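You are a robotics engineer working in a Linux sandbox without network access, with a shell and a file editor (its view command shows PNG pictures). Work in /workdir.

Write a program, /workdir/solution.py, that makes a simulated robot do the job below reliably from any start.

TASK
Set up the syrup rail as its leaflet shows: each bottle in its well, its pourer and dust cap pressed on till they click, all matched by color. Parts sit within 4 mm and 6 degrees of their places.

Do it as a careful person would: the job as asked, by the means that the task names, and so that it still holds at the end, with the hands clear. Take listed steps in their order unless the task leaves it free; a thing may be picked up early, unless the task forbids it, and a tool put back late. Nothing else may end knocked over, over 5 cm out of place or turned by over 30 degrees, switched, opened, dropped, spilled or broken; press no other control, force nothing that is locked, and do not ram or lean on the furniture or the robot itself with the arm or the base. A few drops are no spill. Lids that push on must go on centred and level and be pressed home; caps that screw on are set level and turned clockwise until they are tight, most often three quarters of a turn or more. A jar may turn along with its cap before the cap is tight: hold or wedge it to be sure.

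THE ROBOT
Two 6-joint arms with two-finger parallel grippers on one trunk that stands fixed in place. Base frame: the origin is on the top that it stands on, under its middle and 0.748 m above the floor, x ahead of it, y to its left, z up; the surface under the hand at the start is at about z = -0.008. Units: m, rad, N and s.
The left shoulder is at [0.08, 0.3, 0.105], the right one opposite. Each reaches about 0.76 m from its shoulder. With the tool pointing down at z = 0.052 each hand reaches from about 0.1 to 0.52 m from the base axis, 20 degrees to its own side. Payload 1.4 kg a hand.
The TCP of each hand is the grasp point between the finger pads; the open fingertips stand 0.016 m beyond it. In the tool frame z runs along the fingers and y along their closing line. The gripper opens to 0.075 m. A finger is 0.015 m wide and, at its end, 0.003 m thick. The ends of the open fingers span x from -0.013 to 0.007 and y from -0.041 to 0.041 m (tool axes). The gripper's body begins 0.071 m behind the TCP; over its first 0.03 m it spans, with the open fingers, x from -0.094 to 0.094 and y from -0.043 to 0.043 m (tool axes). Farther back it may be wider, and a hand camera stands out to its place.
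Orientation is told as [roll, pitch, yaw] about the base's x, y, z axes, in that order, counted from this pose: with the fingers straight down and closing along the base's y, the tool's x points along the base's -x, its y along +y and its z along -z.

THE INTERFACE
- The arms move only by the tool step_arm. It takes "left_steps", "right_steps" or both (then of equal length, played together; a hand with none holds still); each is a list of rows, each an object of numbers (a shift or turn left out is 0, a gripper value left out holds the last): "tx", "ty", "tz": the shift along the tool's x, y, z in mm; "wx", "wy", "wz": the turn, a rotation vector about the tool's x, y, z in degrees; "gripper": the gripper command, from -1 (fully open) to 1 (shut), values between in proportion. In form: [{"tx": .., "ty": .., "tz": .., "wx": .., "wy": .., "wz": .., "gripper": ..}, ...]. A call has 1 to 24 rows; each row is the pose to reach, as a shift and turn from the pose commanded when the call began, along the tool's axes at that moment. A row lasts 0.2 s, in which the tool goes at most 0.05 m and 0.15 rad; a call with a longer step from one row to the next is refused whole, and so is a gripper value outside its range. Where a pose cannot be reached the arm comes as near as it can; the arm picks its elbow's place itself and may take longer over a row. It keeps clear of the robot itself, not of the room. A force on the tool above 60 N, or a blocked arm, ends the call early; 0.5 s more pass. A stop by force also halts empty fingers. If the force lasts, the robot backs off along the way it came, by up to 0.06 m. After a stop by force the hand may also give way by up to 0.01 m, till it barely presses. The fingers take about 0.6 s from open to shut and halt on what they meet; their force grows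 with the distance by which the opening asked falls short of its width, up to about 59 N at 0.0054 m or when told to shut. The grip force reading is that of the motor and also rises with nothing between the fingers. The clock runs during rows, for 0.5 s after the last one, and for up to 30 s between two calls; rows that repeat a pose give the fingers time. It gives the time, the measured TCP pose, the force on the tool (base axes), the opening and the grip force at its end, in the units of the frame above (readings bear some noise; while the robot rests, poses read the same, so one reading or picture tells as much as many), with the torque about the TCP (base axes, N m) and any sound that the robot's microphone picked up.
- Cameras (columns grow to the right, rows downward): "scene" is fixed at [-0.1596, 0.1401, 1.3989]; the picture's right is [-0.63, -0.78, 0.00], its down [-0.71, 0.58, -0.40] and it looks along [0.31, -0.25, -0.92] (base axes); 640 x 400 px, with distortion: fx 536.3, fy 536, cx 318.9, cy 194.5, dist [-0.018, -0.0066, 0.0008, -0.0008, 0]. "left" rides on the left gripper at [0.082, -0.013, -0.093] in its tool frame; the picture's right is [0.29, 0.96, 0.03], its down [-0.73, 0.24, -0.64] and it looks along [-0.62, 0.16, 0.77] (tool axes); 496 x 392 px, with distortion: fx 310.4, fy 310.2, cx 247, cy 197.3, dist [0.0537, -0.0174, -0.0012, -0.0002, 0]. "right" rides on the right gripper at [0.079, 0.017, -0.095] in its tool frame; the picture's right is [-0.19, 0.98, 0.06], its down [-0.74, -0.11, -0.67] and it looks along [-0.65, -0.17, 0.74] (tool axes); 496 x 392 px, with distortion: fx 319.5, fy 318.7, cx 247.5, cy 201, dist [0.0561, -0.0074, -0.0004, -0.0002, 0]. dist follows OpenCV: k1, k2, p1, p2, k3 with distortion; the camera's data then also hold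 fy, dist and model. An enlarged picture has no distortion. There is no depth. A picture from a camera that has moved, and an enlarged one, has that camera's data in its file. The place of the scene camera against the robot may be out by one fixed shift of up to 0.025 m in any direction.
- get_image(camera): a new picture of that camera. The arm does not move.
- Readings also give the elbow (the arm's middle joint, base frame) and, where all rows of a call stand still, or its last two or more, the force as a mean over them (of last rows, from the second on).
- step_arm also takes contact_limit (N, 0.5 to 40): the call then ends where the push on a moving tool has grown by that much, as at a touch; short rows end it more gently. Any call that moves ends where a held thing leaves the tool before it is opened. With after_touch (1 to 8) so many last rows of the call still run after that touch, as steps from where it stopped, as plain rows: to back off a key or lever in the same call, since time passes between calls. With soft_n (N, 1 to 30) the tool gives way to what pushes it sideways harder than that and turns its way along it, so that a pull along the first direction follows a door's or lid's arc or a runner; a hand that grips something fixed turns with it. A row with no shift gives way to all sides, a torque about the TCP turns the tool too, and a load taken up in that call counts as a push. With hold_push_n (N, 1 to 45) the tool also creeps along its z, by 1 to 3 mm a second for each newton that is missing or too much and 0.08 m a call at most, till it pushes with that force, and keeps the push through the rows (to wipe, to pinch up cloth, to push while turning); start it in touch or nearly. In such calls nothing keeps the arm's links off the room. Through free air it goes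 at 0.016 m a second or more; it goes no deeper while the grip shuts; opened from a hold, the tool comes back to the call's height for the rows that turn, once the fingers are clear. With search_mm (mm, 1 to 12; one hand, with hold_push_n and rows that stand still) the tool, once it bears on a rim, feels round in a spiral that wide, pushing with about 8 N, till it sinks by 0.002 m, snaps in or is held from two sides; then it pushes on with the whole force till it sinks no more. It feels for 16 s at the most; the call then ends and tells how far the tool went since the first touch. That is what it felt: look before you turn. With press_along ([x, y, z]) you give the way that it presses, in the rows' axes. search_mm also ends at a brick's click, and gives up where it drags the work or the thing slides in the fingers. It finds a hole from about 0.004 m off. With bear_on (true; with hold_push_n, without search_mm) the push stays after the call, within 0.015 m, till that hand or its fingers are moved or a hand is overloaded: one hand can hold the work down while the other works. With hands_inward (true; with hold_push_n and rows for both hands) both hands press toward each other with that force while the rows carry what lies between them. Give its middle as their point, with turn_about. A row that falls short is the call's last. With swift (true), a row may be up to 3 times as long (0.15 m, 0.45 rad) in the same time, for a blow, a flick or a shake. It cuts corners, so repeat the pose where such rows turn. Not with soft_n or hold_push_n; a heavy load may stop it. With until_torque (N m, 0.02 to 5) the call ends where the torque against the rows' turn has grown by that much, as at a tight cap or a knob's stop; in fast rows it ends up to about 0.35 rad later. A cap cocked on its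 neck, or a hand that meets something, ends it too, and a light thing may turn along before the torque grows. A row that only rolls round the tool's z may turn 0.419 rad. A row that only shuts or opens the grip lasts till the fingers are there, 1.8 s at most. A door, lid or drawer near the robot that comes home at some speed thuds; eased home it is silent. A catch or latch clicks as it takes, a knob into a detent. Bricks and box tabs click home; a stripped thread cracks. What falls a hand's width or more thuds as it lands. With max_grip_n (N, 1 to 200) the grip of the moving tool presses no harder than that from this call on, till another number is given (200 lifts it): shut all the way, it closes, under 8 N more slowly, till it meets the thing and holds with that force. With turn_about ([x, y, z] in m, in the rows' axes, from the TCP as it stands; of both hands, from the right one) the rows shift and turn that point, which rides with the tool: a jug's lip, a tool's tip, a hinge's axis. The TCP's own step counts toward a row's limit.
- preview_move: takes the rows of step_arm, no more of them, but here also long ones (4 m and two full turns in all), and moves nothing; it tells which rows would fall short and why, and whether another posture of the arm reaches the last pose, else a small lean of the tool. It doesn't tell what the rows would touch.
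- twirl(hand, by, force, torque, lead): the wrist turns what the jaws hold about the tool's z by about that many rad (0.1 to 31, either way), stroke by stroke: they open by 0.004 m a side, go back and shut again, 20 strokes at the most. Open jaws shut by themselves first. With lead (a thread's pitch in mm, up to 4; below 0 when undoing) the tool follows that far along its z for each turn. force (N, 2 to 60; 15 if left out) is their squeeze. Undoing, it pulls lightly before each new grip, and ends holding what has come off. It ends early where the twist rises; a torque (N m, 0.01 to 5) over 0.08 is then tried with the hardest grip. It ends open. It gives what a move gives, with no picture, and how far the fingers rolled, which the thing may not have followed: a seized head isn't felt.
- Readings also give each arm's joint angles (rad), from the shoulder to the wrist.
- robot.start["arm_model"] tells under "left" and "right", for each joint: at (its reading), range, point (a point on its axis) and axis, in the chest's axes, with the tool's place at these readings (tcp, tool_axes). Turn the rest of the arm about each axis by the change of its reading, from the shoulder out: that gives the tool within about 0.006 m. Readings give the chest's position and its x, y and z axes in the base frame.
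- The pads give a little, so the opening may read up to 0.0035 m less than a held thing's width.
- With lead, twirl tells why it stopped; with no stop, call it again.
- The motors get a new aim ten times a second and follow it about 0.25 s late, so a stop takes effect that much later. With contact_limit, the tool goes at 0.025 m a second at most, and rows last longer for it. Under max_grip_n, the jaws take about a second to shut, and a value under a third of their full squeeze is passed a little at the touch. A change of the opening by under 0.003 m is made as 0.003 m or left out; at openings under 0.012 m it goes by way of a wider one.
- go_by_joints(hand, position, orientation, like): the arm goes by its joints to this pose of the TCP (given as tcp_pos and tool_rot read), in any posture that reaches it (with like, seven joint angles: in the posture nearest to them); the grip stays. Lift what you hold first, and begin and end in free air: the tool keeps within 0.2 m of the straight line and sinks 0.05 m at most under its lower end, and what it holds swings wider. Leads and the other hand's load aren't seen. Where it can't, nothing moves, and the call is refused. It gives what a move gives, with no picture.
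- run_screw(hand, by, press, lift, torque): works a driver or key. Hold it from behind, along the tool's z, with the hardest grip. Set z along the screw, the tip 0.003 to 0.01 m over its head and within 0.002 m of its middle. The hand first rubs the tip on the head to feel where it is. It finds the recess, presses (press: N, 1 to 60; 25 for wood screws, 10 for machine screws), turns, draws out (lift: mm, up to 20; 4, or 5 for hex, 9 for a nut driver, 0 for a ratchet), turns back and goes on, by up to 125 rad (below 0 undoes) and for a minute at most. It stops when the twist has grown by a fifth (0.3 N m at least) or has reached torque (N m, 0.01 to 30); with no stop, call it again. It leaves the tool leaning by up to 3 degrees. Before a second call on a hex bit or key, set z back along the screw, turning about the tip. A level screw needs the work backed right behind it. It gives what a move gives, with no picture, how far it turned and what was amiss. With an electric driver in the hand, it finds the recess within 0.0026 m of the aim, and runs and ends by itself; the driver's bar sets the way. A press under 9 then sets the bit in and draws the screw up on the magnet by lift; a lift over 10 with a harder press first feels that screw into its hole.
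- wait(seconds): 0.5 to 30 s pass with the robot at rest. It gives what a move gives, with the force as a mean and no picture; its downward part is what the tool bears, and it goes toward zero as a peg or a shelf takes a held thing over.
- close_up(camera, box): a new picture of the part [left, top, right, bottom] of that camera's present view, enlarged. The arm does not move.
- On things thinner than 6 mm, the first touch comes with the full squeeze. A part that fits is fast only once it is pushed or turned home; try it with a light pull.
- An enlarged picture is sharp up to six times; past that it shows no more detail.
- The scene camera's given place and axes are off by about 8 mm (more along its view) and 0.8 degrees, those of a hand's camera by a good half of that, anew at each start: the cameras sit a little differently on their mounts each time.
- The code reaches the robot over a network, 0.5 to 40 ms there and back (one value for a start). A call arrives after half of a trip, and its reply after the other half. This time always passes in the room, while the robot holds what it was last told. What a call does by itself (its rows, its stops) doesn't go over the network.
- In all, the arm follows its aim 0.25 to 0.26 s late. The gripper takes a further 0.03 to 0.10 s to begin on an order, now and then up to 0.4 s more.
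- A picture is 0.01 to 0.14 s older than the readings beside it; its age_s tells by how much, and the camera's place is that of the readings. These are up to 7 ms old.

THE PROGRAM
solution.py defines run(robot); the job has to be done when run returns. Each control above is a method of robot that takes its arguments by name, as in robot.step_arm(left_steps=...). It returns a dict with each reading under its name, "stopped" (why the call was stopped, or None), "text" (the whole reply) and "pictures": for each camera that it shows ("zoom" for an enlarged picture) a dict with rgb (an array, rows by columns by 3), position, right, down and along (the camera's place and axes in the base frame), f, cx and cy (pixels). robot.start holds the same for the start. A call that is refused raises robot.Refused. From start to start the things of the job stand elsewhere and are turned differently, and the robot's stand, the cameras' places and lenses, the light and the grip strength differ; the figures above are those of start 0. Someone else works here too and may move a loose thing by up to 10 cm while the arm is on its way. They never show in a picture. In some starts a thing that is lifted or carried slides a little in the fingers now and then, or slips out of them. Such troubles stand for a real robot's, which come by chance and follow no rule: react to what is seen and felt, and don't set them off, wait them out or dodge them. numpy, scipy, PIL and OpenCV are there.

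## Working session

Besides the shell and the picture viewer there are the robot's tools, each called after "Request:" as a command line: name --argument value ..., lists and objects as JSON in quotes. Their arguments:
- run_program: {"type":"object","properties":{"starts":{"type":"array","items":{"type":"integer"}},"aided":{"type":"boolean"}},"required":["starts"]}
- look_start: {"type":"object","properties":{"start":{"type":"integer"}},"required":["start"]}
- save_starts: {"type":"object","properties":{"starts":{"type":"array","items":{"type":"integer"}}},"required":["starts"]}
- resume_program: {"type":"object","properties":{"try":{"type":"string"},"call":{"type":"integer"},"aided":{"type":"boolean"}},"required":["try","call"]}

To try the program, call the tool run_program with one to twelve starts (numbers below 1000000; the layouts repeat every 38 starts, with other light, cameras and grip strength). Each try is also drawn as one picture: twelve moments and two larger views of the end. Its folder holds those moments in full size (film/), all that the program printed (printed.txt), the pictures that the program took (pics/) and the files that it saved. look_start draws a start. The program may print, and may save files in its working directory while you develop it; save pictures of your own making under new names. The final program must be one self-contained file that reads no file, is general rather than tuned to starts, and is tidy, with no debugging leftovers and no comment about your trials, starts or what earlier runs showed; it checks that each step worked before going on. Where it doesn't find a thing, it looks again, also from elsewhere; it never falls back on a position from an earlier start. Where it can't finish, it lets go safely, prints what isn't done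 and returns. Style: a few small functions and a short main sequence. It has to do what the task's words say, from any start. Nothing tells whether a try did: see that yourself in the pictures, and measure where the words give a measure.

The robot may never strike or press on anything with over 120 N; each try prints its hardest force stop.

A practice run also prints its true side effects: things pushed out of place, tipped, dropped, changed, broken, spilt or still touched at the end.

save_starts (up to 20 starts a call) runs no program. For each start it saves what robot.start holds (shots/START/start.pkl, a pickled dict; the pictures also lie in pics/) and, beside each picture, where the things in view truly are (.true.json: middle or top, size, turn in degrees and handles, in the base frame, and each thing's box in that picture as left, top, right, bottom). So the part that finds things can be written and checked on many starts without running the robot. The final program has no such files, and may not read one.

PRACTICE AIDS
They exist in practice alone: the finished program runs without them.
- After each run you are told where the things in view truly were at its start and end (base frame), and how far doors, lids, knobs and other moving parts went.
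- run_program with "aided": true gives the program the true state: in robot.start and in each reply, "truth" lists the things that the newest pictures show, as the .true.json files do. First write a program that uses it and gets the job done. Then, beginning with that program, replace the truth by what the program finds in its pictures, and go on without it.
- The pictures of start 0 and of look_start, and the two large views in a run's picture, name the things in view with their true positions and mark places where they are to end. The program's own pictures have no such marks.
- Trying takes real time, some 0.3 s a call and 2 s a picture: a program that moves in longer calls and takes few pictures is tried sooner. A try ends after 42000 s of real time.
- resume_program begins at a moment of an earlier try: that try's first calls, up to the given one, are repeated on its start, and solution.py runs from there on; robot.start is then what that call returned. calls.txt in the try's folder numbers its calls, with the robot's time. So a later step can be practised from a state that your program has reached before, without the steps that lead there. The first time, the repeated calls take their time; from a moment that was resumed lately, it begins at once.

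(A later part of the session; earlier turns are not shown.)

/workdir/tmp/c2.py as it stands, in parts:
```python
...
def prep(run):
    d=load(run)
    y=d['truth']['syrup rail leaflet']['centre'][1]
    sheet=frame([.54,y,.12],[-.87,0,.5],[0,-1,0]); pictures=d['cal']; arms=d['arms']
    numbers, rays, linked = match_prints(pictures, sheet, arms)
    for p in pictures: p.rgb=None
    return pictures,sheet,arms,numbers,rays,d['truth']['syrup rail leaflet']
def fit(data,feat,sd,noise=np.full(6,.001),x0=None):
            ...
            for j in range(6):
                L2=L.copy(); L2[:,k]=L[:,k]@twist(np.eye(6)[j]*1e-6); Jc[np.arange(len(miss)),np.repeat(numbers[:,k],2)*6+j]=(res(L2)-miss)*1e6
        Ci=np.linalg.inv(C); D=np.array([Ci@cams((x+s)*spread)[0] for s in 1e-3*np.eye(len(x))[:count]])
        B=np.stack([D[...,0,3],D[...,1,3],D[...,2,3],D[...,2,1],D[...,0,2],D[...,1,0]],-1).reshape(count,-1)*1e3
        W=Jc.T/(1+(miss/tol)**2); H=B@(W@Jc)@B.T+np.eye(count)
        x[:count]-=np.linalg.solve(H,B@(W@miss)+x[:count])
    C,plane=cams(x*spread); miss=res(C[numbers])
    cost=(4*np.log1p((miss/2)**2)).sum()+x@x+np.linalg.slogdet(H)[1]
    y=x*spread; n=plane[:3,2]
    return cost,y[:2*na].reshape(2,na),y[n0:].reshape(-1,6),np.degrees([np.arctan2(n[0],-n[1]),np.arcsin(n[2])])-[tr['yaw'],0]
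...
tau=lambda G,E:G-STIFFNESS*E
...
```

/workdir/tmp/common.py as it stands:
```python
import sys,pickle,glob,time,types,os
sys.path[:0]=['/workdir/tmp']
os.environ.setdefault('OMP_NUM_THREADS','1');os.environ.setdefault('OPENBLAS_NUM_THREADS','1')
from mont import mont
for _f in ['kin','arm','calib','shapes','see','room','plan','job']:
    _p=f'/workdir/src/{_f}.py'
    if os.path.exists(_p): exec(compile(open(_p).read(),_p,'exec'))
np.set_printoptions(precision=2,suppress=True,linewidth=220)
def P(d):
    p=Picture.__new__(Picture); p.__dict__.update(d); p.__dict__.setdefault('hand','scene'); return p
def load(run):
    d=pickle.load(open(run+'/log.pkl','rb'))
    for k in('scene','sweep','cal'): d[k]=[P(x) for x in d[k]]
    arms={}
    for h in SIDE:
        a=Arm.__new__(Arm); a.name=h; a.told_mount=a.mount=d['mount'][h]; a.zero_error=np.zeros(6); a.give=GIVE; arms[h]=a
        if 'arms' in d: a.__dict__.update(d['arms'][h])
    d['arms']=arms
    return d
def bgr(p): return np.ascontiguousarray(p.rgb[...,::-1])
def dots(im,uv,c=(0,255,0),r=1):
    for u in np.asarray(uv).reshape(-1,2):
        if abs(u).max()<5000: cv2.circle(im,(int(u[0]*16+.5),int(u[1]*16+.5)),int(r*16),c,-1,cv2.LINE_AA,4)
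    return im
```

View /workdir/tmp/a.png

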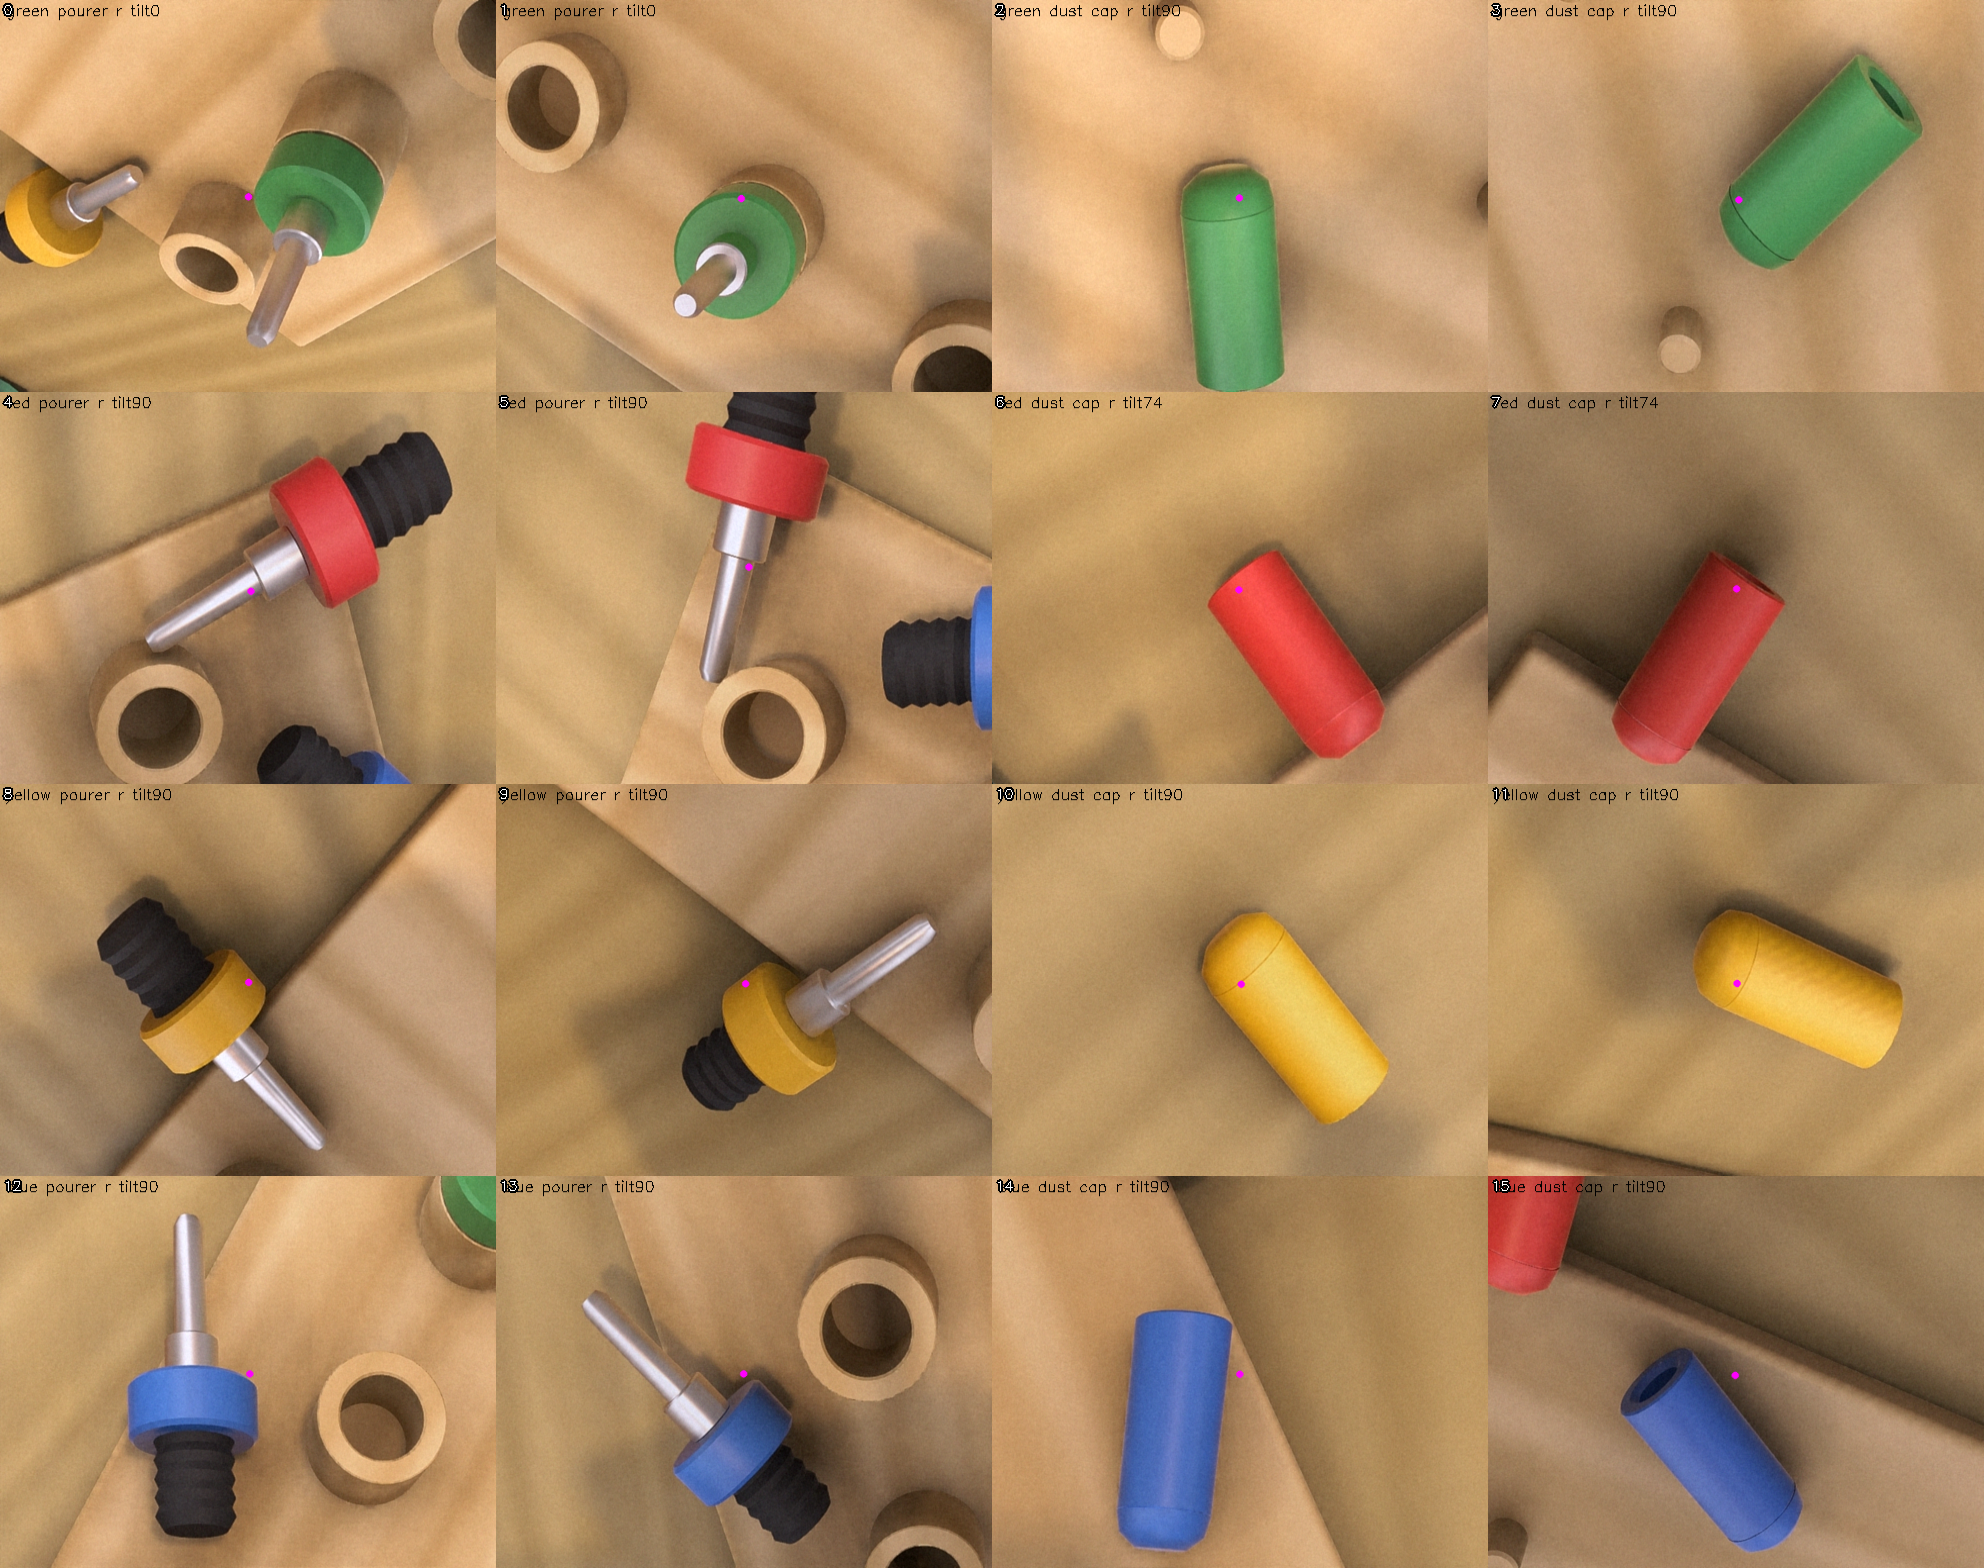

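```bash
cd /workdir && (time python3 tmp/c5.py runs/009_start3 runs/009_start6 runs/009_start7 runs/009_start9 runs/009_start12 > tmp/o1.txt 2>&1 & python3 tmp/c5.py runs/009_start16 runs/009_start17 runs/009_start19 runs/009_start23 runs/009_start27 > tmp/o2.txt 2>&1; wait); cat tmp/o1.txt tmp/o2.txt
```

```text
runs/009_start3
none 11311 [1.74 1.74 1.14 1.19 1.34 2.07] 0.006 [ 1.18 30.53] [0.92 0.3  0.75 0.9  6.25 3.15]
base 10628 [1.36 1.12 0.68 0.81 0.89 0.73] 0.0041 [ 0.56 30.64] [0.85 4.43 1.72 0.82 2.05 2.05]
[[  5.04  -0.61  -1.74  -0.74 -11.23   0.  ]
 [ -5.17   0.63   1.81  -1.38  11.06   0.  ]] [[-0.74  0.43 -0.45  1.92 -0.8  -1.63]
 [ 0.39 -0.71 -0.76 -1.52 -0.02  0.39]]
len 11147 [1.68 1.27 0.91 0.96 1.26 2.  ] 0.0055 [ 1.28 30.44] [ 0.54 -0.75  0.97  0.84  4.92  2.95]
[[-2.68  0.07 -0.89  0.53  0.07  0.75  1.79  0.07  0.49  0.85  0.07 -0.33  0.85 -2.87 -0.05]
 [ 0.06  0.04  0.9   0.12  0.04  0.17 -0.86  0.04  0.7  -0.17  0.04 -0.53 -0.17 -1.19  2.05]]
all 10716 [1.25 1.03 0.63 0.77 0.75 0.7 ] 0.0034 [ 1.38 30.55] [0.71 2.84 2.05 0.72 0.99 2.17]
runs/009_start6
none 9227 [1.36 0.92 1.12 1.18 1.22 1.23] 0.0044 [-0.05 30.85] [0.57 3.04 2.43 1.04 6.98 1.36]
base 8849 [1.24 0.88 0.57 0.96 0.99 1.13] 0.0041 [-0.02 30.98] [0.71 4.22 2.38 1.   7.36 1.33]
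[[-0.18  2.95  1.01  2.73  0.46  0.  ]
 [-0.11 -2.98 -0.83 -1.68 -0.56 -0.  ]] [[-0.3   0.19 -0.01  2.27 -2.23 -4.3 ]
 [-0.53  0.3  -0.3   3.47 -1.91  4.15]]
len 8893 [1.25 0.85 0.6  0.91 1.06 1.03] 0.0035 [-0.12 30.95] [0.71 4.59 2.35 1.07 7.9  1.43]
[[-1.37  0.08  0.63  0.11  0.08 -2.23 -1.24  0.08  0.1   0.1   0.08  0.26  0.1  -0.25 -0.97]
 [-0.42 -0.06 -0.62  0.48 -0.06 -2.7  -1.81 -0.06  0.54 -0.19 -0.06  1.25 -0.19  0.65  2.12]]
all 8877 [0.96 0.65 0.51 0.79 0.78 0.94] 0.0035 [-0.07 30.89] [0.69 3.22 2.33 0.88 4.89 1.82]
runs/009_start7
none 16855 [2.87 4.12 1.78 3.81 2.17 2.87] 0.0159 [-0.85 30.64] [0.66 4.83 1.86 0.72 7.86 0.79]
base 16984 [2.9  3.84 1.42 3.55 1.85 2.45] 0.0151 [-0.28 30.68] [ 0.39  4.18  2.39  0.61  2.79 -0.83]
[[-4.49  1.7   5.25  7.22 -2.93  0.  ]
 [ 4.25 -1.65 -5.1  -7.82  3.26 -0.  ]] [[ 0.03  0.06  0.08  1.71 -0.63  4.88]
 [-0.81  0.43 -1.3   6.84 -1.19  2.02]]
len 14840 [3.09 2.63 1.28 2.38 1.49 2.29] 0.0092 [-0.5 30.6] [0.81 4.65 2.52 0.37 5.64 0.77]
[[-2.09  0.02  2.95  0.62  0.02 -2.99 -1.8   0.02  0.51 -0.03  0.02  0.73 -0.03 -1.9   0.26]
 [ 4.45  0.63 -2.94  1.08  0.63  5.92 -1.82  0.63  1.07 -2.62  0.63 -3.33 -2.62 -0.7  -3.84]]
all 14449 [3.07 2.53 1.16 1.92 1.06 1.7 ] 0.008 [-0.41 30.35] [0.73 3.11 2.36 0.12 0.57 0.2 ]
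runs/009_start9
none 13125 [1.49 2.45 0.9  2.58 1.06 1.51] 0.0143 [-0.62 30.81] [0.63 2.41 1.68 0.81 3.56 2.  ]
base 13048 [1.45 2.41 0.75 2.53 0.86 1.3 ] 0.0141 [-0.   30.85] [0.64 3.12 1.95 0.69 2.12 1.79]
[[-3.85 -0.93 -3.47 -9.46 -3.41  0.  ]
 [ 3.84  0.91  3.46 -8.64  5.43  0.  ]] [[-0.98  0.53 -0.12 -2.09 -0.04 -1.31]
 [ 1.26 -0.11 -0.02 -2.38  0.61 -2.14]]
len 12796 [1.53 2.08 1.03 2.34 1.05 1.5 ] 0.0113 [-0.49 30.78] [0.56 1.94 1.79 0.89 3.4  1.99]
[[ 1.63 -0.05  0.55  0.47 -0.05  1.81  0.03 -0.05 -0.18 -0.32 -0.05 -0.14 -0.32 -1.3  -1.88]
 [-0.42 -0.37 -0.56 -0.08 -0.37  0.04  0.98 -0.37  0.01  0.69 -0.37  0.14  0.69 -0.66  2.03]]
all 12632 [1.73 1.84 0.74 2.03 1.23 1.24] 0.0103 [-0.67 30.9 ] [0.55 2.69 2.08 0.99 1.92 1.83]
runs/009_start12
none 8878 [1.46 0.84 0.85 0.71 0.74 1.19] 0.0044 [ 0.08 30.79] [0.9  2.48 1.16 0.78 3.74 2.86]
base 8744 [1.34 0.79 0.64 0.6  0.66 0.68] 0.0037 [-0.1  30.85] [0.91 4.78 1.55 0.85 3.27 2.71]
[[ 0.74  0.82 -1.54 -5.14 -3.42  0.  ]
 [-0.68 -0.82  1.53 -1.62  3.89  0.  ]] [[-0.31  0.11 -0.06  1.22 -0.92 -0.75]
 [ 0.87 -0.19 -0.43  0.83  1.89  3.45]]
len 8858 [1.45 0.71 0.59 0.6  0.68 1.14] 0.0042 [-0.04 30.82] [0.75 2.56 1.24 0.81 4.11 3.01]
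[[ 0.81  0.05 -0.82  0.07  0.05 -0.46 -1.21  0.05  0.25  0.03  0.05  0.63  0.03 -0.39  3.49]
 [-0.81  0.05  0.82  0.27  0.05 -1.23 -1.13  0.05  0.52  0.01  0.05  0.11  0.01 -0.21  1.41]]
all 8823 [1.27 0.76 0.48 0.5  0.63 0.58] 0.0039 [ 0.02 30.81] [0.76 3.83 1.89 0.7  2.27 2.93]
runs/009_start16
none 11422 [2.2  1.64 1.25 2.15 1.41 1.92] 0.012 [ 1.87 31.25] [0.76 5.31 2.55 1.28 4.9  1.02]
base 11323 [2.07 1.54 1.04 2.13 1.24 1.56] 0.0106 [ 0.84 31.14] [0.73 3.98 1.88 1.41 7.12 1.65]
[[ 5.18 -0.2   0.64  1.99  6.16 -0.  ]
 [-5.14  0.2  -0.64  2.3  -6.42  0.  ]] [[-0.1  -0.18  0.33  2.2   2.35  0.06]
 [-0.02  0.28 -0.4  -1.96 -2.58 -1.74]]
len 11101 [2.09 1.74 1.26 1.94 1.49 1.74] 0.0107 [ 1.19 31.17] [0.86 5.07 2.23 0.8  1.54 1.7 ]
[[ 0.54 -0.06 -1.09 -0.71 -0.06 -0.54  0.39 -0.06 -0.19  0.38 -0.06  0.28  0.38  0.86 -0.3 ]
 [-2.06  0.36  1.09  0.77  0.36 -2.57 -2.75  0.36 -0.21  0.31  0.36  1.32  0.31  1.    1.22]]
all 10831 [1.74 1.67 0.99 1.71 1.47 1.41] 0.0084 [ 1.17 31.02] [0.75 3.92 1.83 1.1  2.55 2.06]
runs/009_start17
none 9283 [0.97 0.89 0.67 1.03 0.86 0.74] 0.0046 [ 0.14 30.88] [0.89 4.2  1.98 1.34 4.25 2.64]
base 9284 [0.95 0.87 0.59 0.98 0.83 0.68] 0.0044 [ 0.51 30.9 ] [0.86 3.75 1.79 1.31 3.95 2.58]
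[[-2.65  0.64 -0.24 -0.09  0.14  0.  ]
 [ 2.52 -0.61  0.31 -4.78  0.04  0.  ]] [[-0.3  -0.15  0.05 -0.74  1.33  3.85]
 [ 0.04 -0.14 -0.21 -1.15 -2.13 -1.45]]
len 9248 [0.92 0.65 0.61 0.69 0.77 0.7 ] 0.0031 [ 0.02 30.84] [0.77 3.89 1.9  1.17 3.21 2.71]
[[ 0.79  0.03  0.04 -0.1   0.03 -0.08 -0.92  0.03 -0.08 -0.22  0.03  0.41 -0.22 -0.29  1.2 ]
 [-0.38  0.13 -0.03 -0.11  0.13 -1.42 -1.12  0.13 -0.17  0.58  0.13  1.8   0.58  0.77  1.32]]
all 9314 [0.89 0.59 0.57 0.68 0.77 0.68] 0.0029 [ 0.08 30.88] [0.79 3.65 1.76 1.17 3.07 2.6 ]
runs/009_start19
none 12865 [1.54 1.41 1.19 1.36 1.33 1.32] 0.0057 [-1.53 31.14] [0.56 0.44 2.1  0.88 5.64 3.15]
base 12534 [1.2  1.1  0.81 0.9  0.96 0.81] 0.0053 [-1.   31.07] [0.88 3.07 2.5  0.89 4.73 2.07]
[[-1.75  1.68  1.89  2.74 -3.84 -0.  ]
 [ 1.94 -1.59 -1.96  3.08  4.81 -0.  ]] [[ 1.03  0.2  -0.5   0.51  0.19  5.81]
 [-0.21  0.18 -1.18  4.42  1.45 -0.42]]
len 12608 [1.3  0.99 0.86 0.83 1.06 1.  ] 0.0049 [-1.39 31.2 ] [0.77 1.59 2.51 0.84 6.09 2.77]
[[-0.13 -0.09  1.58  0.52 -0.09 -1.74 -1.9  -0.09  0.52  0.44 -0.09  0.84  0.44 -0.38  0.59]
 [ 0.05 -0.   -1.59  1.25 -0.   -1.36 -1.16 -0.    1.6  -0.12 -0.    1.31 -0.12 -1.22  0.76]]
all 12599 [1.04 0.95 0.76 0.75 0.96 0.77] 0.0048 [-1.29 31.  ] [0.79 2.   2.86 0.65 3.49 2.39]
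runs/009_start23
none 8701 [1.35 0.74 0.87 1.14 0.76 0.99] 0.0045 [-1.48 31.05] [1.28 4.94 2.02 0.67 4.6  2.21]
base 8697 [1.26 0.72 0.82 1.12 0.74 0.95] 0.0044 [-0.47 31.05] [1.27 4.26 1.95 0.72 5.18 2.29]
[[-5.74 -0.45  1.65  1.2   2.29 -0.  ]
 [ 5.32  0.39 -1.41  1.71 -2.28 -0.  ]] [[ 0.6  -0.11 -0.09 -2.51 -0.13 -1.  ]
 [-0.71  0.41 -0.13  1.58 -0.33 -0.91]]
len 8732 [1.29 0.73 0.81 1.07 0.74 0.94] 0.0041 [-1.75 31.02] [1.33 4.93 2.01 0.51 3.77 2.12]
[[-0.09 -0.03  0.89 -0.09 -0.03  1.14  0.98 -0.03 -0.17  0.12 -0.03 -0.8   0.12  0.49 -4.39]
 [-2.25 -0.02 -0.87  0.72 -0.02  1.24  0.84 -0.02  0.25 -0.09 -0.02 -1.08 -0.09  0.6   3.55]]
all 8750 [0.99 0.74 0.81 1.04 0.65 0.81] 0.0041 [-1.51 31.03] [1.37 4.83 1.66 0.49 3.54 2.32]
runs/009_start27
none 10361 [2.1  2.1  1.3  2.41 1.36 2.44] 0.0095 [-0.88 31.07] [ 0.47  3.64  2.12  0.43 -2.31  3.02]
base 10054 [1.76 2.02 1.09 2.49 1.34 1.68] 0.0101 [-0.33 31.03] [0.58 4.06 2.55 0.61 0.56 3.44]
[[-3.87 -1.13 -0.67 -9.57  3.78  0.  ]
 [ 3.83  1.13  0.69  4.65 -3.27  0.  ]] [[-0.08  0.23 -0.32  3.08  0.53 -2.48]
 [ 0.15  0.59 -0.21  4.76 -0.45 -0.91]]
len 10187 [2.   2.01 1.02 2.45 1.25 2.11] 0.0088 [-0.62 31.16] [ 0.46  3.42  2.42  0.3  -1.25  3.32]
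[[ 0.84 -0.04 -0.6   0.75 -0.04  0.37 -0.81 -0.04  0.81 -0.45 -0.04  0.72 -0.45  2.11 -0.29]
 [ 1.51  0.08  0.6   0.68  0.08  2.41  1.32  0.08  0.53 -0.39  0.08  0.45 -0.39 -1.12 -1.37]]
all 9813 [1.63 1.86 0.92 2.29 1.35 1.11] 0.0071 [-0.58 30.82] [ 0.46  2.54  2.83  0.29 -3.17  3.29]
real	1m7.385s
user	1m6.006s
sys	0m0.699s
```

```bash
cd /workdir && cat > tmp/c6.py <<'E'
from c2 import *
import c2,inspect
src=inspect.getsource(c2.fit).replace("    y=x*spread; n=plane","    global LAST; LAST=(C,plane,miss); y=x*spread; n=plane")
exec(src)
base=lambda G,E,Q:[tau(G,E)*big,tau(G,E)*sm,np.tanh(tau(G,E)/.2)]
for s in sys.argv[1:]:
    f=f'tmp/prep{s}.pkl'
    if not os.path.exists(f):
        data=prep('runs/009_start'+s); pickle.dump(([p.__dict__ for p in data[0]],data[1],{h:a.__dict__ for h,a in data[2].items()},*data[3:]),open(f,'wb'))
    data=list(pickle.load(open(f,'rb'))); data[0]=[P(p) for p in data[0]]; data[2]={h:types.SimpleNamespace(**a) for h,a in data[2].items()}
    for nz in(.001,.01):
        c,y,n,yl=fit(data,base,[.002,.01,.004],noise=np.full(6,nz)); m=LAST[2].reshape(-1,2); num=data[3]
        print(s,nz,'%.0f'%c,len(m),np.percentile(abs(m),[50,90,97,99]),n.std(0)*1e3,yl)
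    pairs=np.unique(num,axis=0); bad=[(tuple(map(int,p)),round(float(np.median(abs(m[(num==p).all(1)]))),1)) for p in pairs if np.median(abs(m[(num==p).all(1)]))>1]
    print(len(pairs),bad)
    if len(sys.argv)==2:
        for i,p in enumerate(data[0]): print(i,p.reading,(p.command-p.reading)*1e3,n[i]*1e3,np.median(abs(m[(num==i).any(1)])).round(2))
E
python3 tmp/c6.py 7; python3 tmp/c6.py 3 17 9
```

```text
7 0.001 15916 5449 [0.7  2.34 3.37 4.24] [2.61 3.76 1.77 3.55 2.22 2.72] [-0.98 30.6 ]
7 0.01 12690 5449 [0.6  2.09 3.03 3.85] [ 9.26  6.53  6.74 10.75  6.07 10.62] [-1.27 30.8 ]
185 [((2, 23), 1.0), ((3, 22), 1.1), ((6, 33), 1.3), ((21, 36), 1.1)]
0 [ 0.05  0.24  1.2   1.28  0.59 -0.43] [ 13.31  13.16 -15.42   1.81 -15.43  -1.87] [-1.13  0.41  0.05 -0.44  1.22 -0.44] 0.5
1 [-0.2  -0.28  1.89  1.04  0.47  0.38] [ -7.31 -13.1   19.28 -17.8  -18.93   6.48] [ 0.1  -0.28  2.81 -5.81  0.93  2.2 ] 0.59
2 [0.36 0.08 1.2  1.18 1.19 1.03] [  9.67  17.55 -26.14  18.91  10.73   6.85] [-1.69 -0.24  0.95 -2.07  0.43 -0.87] 0.53
3 [0.71 0.57 0.68 1.27 1.84 0.95] [  5.65  30.24 -43.56  25.15  12.79  -8.62] [ 0.12  1.35 -3.29  2.45 -1.41 -0.91] 0.62
4 [0.65 0.15 1.59 0.39 1.61 0.8 ] [ -8.5  -21.37  17.54 -22.04 -11.05  -7.69] [-0.34 -2.41  1.29  2.81 -2.09 -0.08] 0.53
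5 [ 1.34 -0.37  1.77  1.05  2.34  0.49] [ 12.94 -18.65  17.47  22.11  21.12  -4.81] [ 0.65  3.6  -3.65 -0.16  0.76 -1.06] 0.56
6 [ 1.1   0.45  1.01  1.07  2.26 -0.11] [ -6.48  12.13   0.31  -0.77 -11.98 -11.04] [ 1.67  1.02 -0.42  1.5  -0.76  0.06] 0.68
7 [ 0.56 -0.44  1.95  0.67  1.42  0.01] [ -2.99 -17.81  16.43 -13.44  -5.69   8.1 ] [ 0.89  2.77 -3.55  0.47  0.62  0.47] 0.56
8 [ 0.26 -0.89  2.57  0.15  1.07  1.42] [ -3.44 -11.91  15.62 -14.73  -4.68  10.22] [ 1.95 -1.77  1.52 -3.5   3.6   1.73] 0.6
9 [-0.21 -0.34  2.17  0.63  0.43  1.81] [ -5.58   3.61 -14.76   1.23 -15.6   16.38] [ 0.95 -5.78 -1.5   1.7   4.94  4.33] 0.52
10 [0.33 0.01 1.88 0.45 1.01 1.96] [  8.79   9.62 -13.01 -28.12  18.64  14.06] [-4.34 -3.4   4.52 -3.31 -2.71 -2.89] 0.65
11 [ 0.59 -0.21  2.16  0.03  1.58  1.6 ] [  7.16 -17.32  15.07 -16.94   8.91 -12.17] [-0.53 -4.46  4.27 -1.09 -0.2  -1.37] 0.65
12 [ 1.07 -0.03  1.94  0.24  2.37  1.95] [  7.85  17.8  -18.53   3.7   18.13   5.21] [ 0.34 -3.62 -0.77  5.   -0.95  1.13] 0.58
13 [0.93 0.12 1.24 1.07 2.03 1.93] [-16.77  21.38 -28.61  10.35 -18.35  -8.6 ] [ 0.08 -0.25 -1.13  0.01 -3.35 -2.2 ] 0.63
14 [1.38 0.63 0.7  1.39 2.67 1.95] [ 1.18  3.68 16.49 -8.55 20.28  3.89] [-2.02 -1.74  2.44 -0.13 -2.28 -0.88] 0.56
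15 [-0.02  0.12  1.3   1.28  0.65  1.95] [ -4.47 -32.55  43.87 -35.99 -21.74   7.81] [ 1.08  4.45 -6.43  3.32  4.46  0.85] 0.61
16 [ 0.77 -0.01  1.54  0.86  1.71 -1.47] [  6.75 -19.03  17.02 -15.6   13.59 -10.  ] [-0.42  2.15 -2.85  2.81 -1.02 -1.58] 0.58
17 [ 1.24 -0.1   1.46  1.34  2.33 -1.78] [  1.78 -12.47 -15.89   4.81  18.4  -14.16] [-2.55  5.98 -5.78  0.04 -2.83 -2.47] 0.44
18 [ 1.22  0.07  1.72  0.6   2.49 -1.61] [ -6.16  18.24  11.15 -11.26  26.93  11.37] [ 1.33  0.46  3.24 -4.42 -0.24 -1.  ] 0.59
19 [ 1.24 -0.64  2.38  0.3   2.36 -1.77] [  9.23   0.62  11.37 -20.28   0.86  -5.99] [ 2.44  1.47  1.87 -2.46  1.66  1.12] 0.55
20 [ 1.22  0.76  0.77  1.35  2.61 -1.55] [  0.07  27.11 -29.99  22.9   25.75  16.35] [ 0.35  2.82 -1.92  6.61 -0.57  6.19] 0.52
21 [ 0.73  0.57  0.62  1.41  1.64 -1.51] [  1.87 -21.83 -12.84  11.31  -3.69  12.29] [ 4.15 -2.17  6.1  -2.55 -0.45 -0.6 ] 0.61
22 [ 0.07 -0.11  1.83  0.58  0.86  0.08] [  4.49   9.26 -11.21 -19.4  -15.88   5.06] [ -1.65   6.88 -10.42   2.6    4.86  -3.73] 0.57
23 [ 0.39 -0.7   1.77  1.15  1.48  0.17] [-17.73  -3.37  28.99   6.52 -14.3   -6.35] [-11.75   5.1   10.6  -10.39  -3.62  -5.87] 0.72
24 [ 0.96 -0.55  2.06  0.74  2.01  0.1 ] [ -1.44   5.54  16.27 -21.65   4.88 -14.03] [-20.97   0.61   6.6  -11.03 -12.3  -14.24] 0.6
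25 [ 0.98 -0.44  1.46  1.37  2.04 -0.49] [-16.99  13.38 -30.46  14.72   4.81 -18.38] [-23.68  -5.99  20.35 -21.69 -15.55 -24.74] 0.57
26 [ 1.5  -0.37  1.75  1.36  2.65 -1.38] [  2.56   5.36  20.35 -35.    20.29 -22.43] [23.88 -6.05  7.54 30.77  4.56 28.69] 0.65
27 [ 1.01  0.09  1.79  0.6   2.41 -1.89] [  1.38  15.95 -20.91 -16.44  -6.82  -4.27] [ -4.71  -0.88   4.32 -14.51  -6.56 -15.65] 0.58
28 [ 0.52 -0.15  1.82  0.69  1.57 -1.96] [ -1.22 -11.28 -15.99   6.04  -5.95  -2.25] [-5.15  2.28 -3.19 -2.86 -3.74 -7.25] 0.68
29 [-0.13  0.08  1.17  1.4   0.83 -1.27] [ -3.95  12.63 -11.63   7.12 -15.2   13.34] [ 7.47 -2.7   3.72 -9.48  5.72  9.78] 0.51
30 [-0.37 -0.85  2.11  1.35  0.79 -1.82] [ -3.68  -0.59   5.97 -22.67  -7.44  -0.32] [  6.92 -12.41  -0.49   2.3    7.69   5.95] 0.54
31 [ 0.74  0.41  0.94  1.28  1.84 -1.81] [ -5.41  14.28 -10.48   3.08   6.23 -18.26] [-12.94   1.12  -5.52   3.7   -2.25 -10.83] 0.65
32 [ 1.01 -1.12  2.5   0.58  2.13 -1.76] [-13.03 -20.67  24.85 -23.    -3.64  -1.02] [ 11.03 -25.12   0.31  19.7    4.34  14.69] 0.61
33 [-0.08 -0.    1.31  1.22  0.86  0.44] [ -1.58  12.7  -17.85  10.82 -13.9   17.38] [10.18  1.77 -3.61 -2.66 10.73  8.38] 0.72
34 [0.3  0.24 0.93 1.44 1.38 1.61] [  5.    13.41 -10.38   9.98   5.35  11.53] [ -1.94  13.13 -20.35  13.29   3.93  -0.06] 0.66
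35 [ 0.88 -0.34  1.41  1.23  1.95  1.76] [ 12.62  -9.15   9.79 -16.23  16.72  10.46] [-18.18  -4.69  15.41 -13.43 -15.03 -10.95] 0.69
36 [ 1.48 -0.51  1.96  1.25  2.58  1.46] [  9.08  -8.54  12.98 -10.44  18.23  -1.49] [22.17 -1.97 -6.68 43.3   0.29 33.68] 0.6
37 [0.94 0.2  1.28 1.13 2.36 0.74] [ -5.87  33.07 -46.7    3.62  -9.88  -8.47] [-2.98  5.28 -2.7  -1.89  1.89 -5.99] 0.63
38 [ 0.42 -0.26  2.1   0.25  1.69  1.89] [-14.69  -9.59  14.58 -26.48 -19.17   6.64] [ -4.96  13.53 -10.24  -2.14  -5.43  -2.64] 0.7
39 [ 0.04 -0.3   1.79  0.85  1.08  1.72] [ -7.56 -14.88  -4.83   7.51 -18.37  -7.32] [ 7.26  5.6  -4.09 -1.55  8.23  0.6 ] 0.61
40 [-0.39  0.04  1.54  1.36  0.5   1.92] [  3.6    0.97  -2.12  -8.54 -19.5   31.83] [ 15.34  -3.06  -2.17 -14.88   3.82  28.03] 0.69
41 [-0.23 -1.22  2.57  0.49  0.8   1.11] [  6.85  -0.71  10.14 -19.91   7.44  -8.53] [ 12.46   2.1   -0.21   1.03  16.78 -11.16] 0.63
42 [ 0.09 -0.5   2.49 -0.12  1.05  1.37] [  1.9   14.81 -20.05 -28.1    2.91   9.41] [-3.09 14.63 -8.15 -5.91  2.87 -6.24] 0.62
43 [ 1.25 -0.68  2.48  0.1   2.59  1.32] [  7.03 -11.88  15.48  17.48   8.64 -11.56] [-11.61  -8.28   6.91  -2.26 -11.57  -9.83] 0.64
3 0.001 11311 5538 [0.58 1.88 2.8  3.45] [1.74 1.74 1.14 1.19 1.34 2.07] [ 1.18 30.53]
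3 0.01 11174 5538 [0.54 1.85 2.79 3.38] [3.43 3.83 3.8  3.86 3.64 3.72] [ 1.25 30.5 ]
185 []
17 0.001 9034 5378 [0.5  1.68 2.48 3.04] [0.96 0.86 0.66 1.11 0.9  0.78] [ 0.15 30.87]
17 0.01 9558 5378 [0.49 1.66 2.45 3.01] [2.68 2.45 2.77 3.33 2.22 3.31] [ 0.11 30.69]
180 []
9 0.001 13373 5297 [0.67 2.18 3.13 3.98] [1.45 2.58 0.94 2.87 1.03 1.56] [-0.66 30.81]
9 0.01 12446 5297 [0.62 2.05 2.96 3.64] [7.08 5.4  5.42 7.42 4.83 7.84] [-0.6  30.55]
178 [((7, 37), 1.1), ((9, 37), 1.2), ((14, 43), 1.0)]
```

```bash
cd /workdir && ls runs/009_start7 runs/009_start7/pics | head -20; sed -n 20,30p runs/009_start7/calls.txt | cut -c1-400; cat runs/009_start7/pics/$(ls runs/009_start7/pics | grep json | sed -n 30p) | head -c 1200; python3 - <<'E'
import pickle
d=pickle.load(open('/workdir/runs/009_start7/log.pkl','rb'))
s=d['start']
for k,v in s.items():
    if k not in('pictures','truth','text'): print(k,v)
print({k:v for k,v in s['pictures']['right'].items() if k!='rgb'})
E
```

```text
runs/009_start7:
calls.txt
film
film.png
log.pkl
pics
printed.txt
solution.py

runs/009_start7/pics:
000_left.json
000_left.png
000_right.json
000_right.png
000_scene.json
000_scene.png
008_zoom.json
008_zoom.png
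009_zoom.json
009_zoom.png
20 13.3 s step_arm
21 14.8 s wait
22 14.8 s close_up
23 16.4 s step_arm
24 17.9 s wait
25 17.9 s close_up
26 19.5 s step_arm
27 21.0 s wait
28 21.0 s close_up
29 22.8 s step_arm
30 24.3 s wait
{"position": [0.1753, -0.2277, 0.2655], "right": [-0.3822, 0.4889, -0.7842], "down": [-0.4262, 0.6597, 0.6189], "along": [0.82, 0.5708, -0.0438], "f": 318.5, "cx": 250.7, "cy": 192.3, "age_s": 0.031}stopped None
time_s 0.0
left_tcp_pos [0.3966, 0.2936, 0.1072]
left_tool_rot [-0.011, 0.005, 0.0]
left_force [-0.3, -0.7, -1.2]
left_ft_torque [-0.02, 0.0, 0.0]
left_width 0.075
left_finger_force 0.1
left_joint angles [0.012, 0.429, 0.0, 1.374, 1.344, 1.56, 0.012]
left_elbow [0.1901, 0.2978, 0.345]
right_tcp_pos [0.1578, -0.538, 0.131]
right_tool_rot [0.004, 0.016, -0.009]
right_force [0.7, 0.2, -0.7]
right_ft_torque [0.0, 0.02, -0.02]
right_width 0.075
right_finger_force 0.0
right_joint angles [-1.026, 0.03, 0.0, 1.775, 1.349, 1.583, -1.018]
right_elbow [0.074, -0.324, 0.369]
chest position [0.0002, 0.0001, 0.1049]
chest axes [[1.0, 0.0, 0.0], [0.0, 1.0, 0.0], [0.0, 0.0, 1.0]]
arm_model {'left': {'at': [0.01169, 0.42918, 0.0, 1.37357, 1.34425, 1.55963, 0.01222], 'range': [[-2.58309, 3.01942], [-1.53589, 2.05949], [0.0, 0.0], [0.03491, 3.05433], [-1.53589, 1.53589], [0.03491, 3.10669], [-2.05949, 2.05949]], 'point': [[0.06, 0.3, -0.0409], [0.08, 0.2997, 0.0], [0.08, 0.2997, 0.0], [0.1898, 0.2984, 0.2401], [0.4421, 0.2955, 0.2422], [0.4811, 0.295, 0.168], [0.4415, 0.2951, 0.1329]], 'axis': [[0.0, 0.0, -1.0], [0.0118, 0.9999, 0.0], [0.0, 0.0, 0.0], [0.0118, 0.9999, 0.0], [0.0118, 0.9999, 0.0], [0.9999, -0.0118, -0.0054], [0.0056, 0.0111, 0.9999]], 'slides': [False, False, False, False, False, False, False], 'tcp': [0.3967, 0.2936, 0.0021], 'tool_axes': [[-1.0, -0.0005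, 0.0056], [-0.0006, 0.9999, -0.0111], [-0.0056, -0.0111, -0.9999]]}, 'right': {'at': [-1.02678, 0.03019, 0.0, 1.7743, 1.34914, 1.58214, -1.01788], 'range': [[-2.58309, 3.01942], [-1.53589, 2.05949], [0.0, 0.0], [0.03491, 3.05433], [-1.53589, 1.53589], [0.03491, 3.10669], [-2.05949, 2.05949]], 'point': [[0.06, -0.3, -0.0409], [0.0704, -0.3171, 0.0], [0.0704, -0.3171, 0.0], [0.0745, -0.3239, 0.2639], [0.205, -0.5397, 0.2655], [0.225, -0.5728, 0.1911], [0.204, -0.5388, 0.1563]], 'axis': [[0.0, 0.0, 1.0], [0.8556, 0.5176, 0.0], [0.0, 0.0, 0.0], [0.8556, 0.5176, 0.0], [0.8556, 0.5176, 0.0], [-0.5176, 0.8556, 0.012], [-0.016, 0.0044, -0.9999]], 'slides': [False, False, False, False, False, False, False], 'tcp': [0.1579, -0.5379, 0.026], 'tool_axes': [[-0.9998, 0.0088, 0.016], [0.0089, 1.0, 0.0043], [-0.016, 0.0044, -0.9999]]}}
{'position': array([ 0.0796, -0.5203,  0.2274]), 'right': array([ 0.1457,  0.9862, -0.0781]), 'down': array([ 0.8036, -0.0719,  0.5907]), 'along': array([ 0.577 , -0.1488, -0.8031]), 'f': 294.3, 'cx': 242.7, 'cy': 190.1, 'fy': 294.6, 'dist': array([ 0.0219, -0.0267, -0.0016,  0.0007,  0.    ]), 'model': 'radial', 'age_s': 0.042}
```

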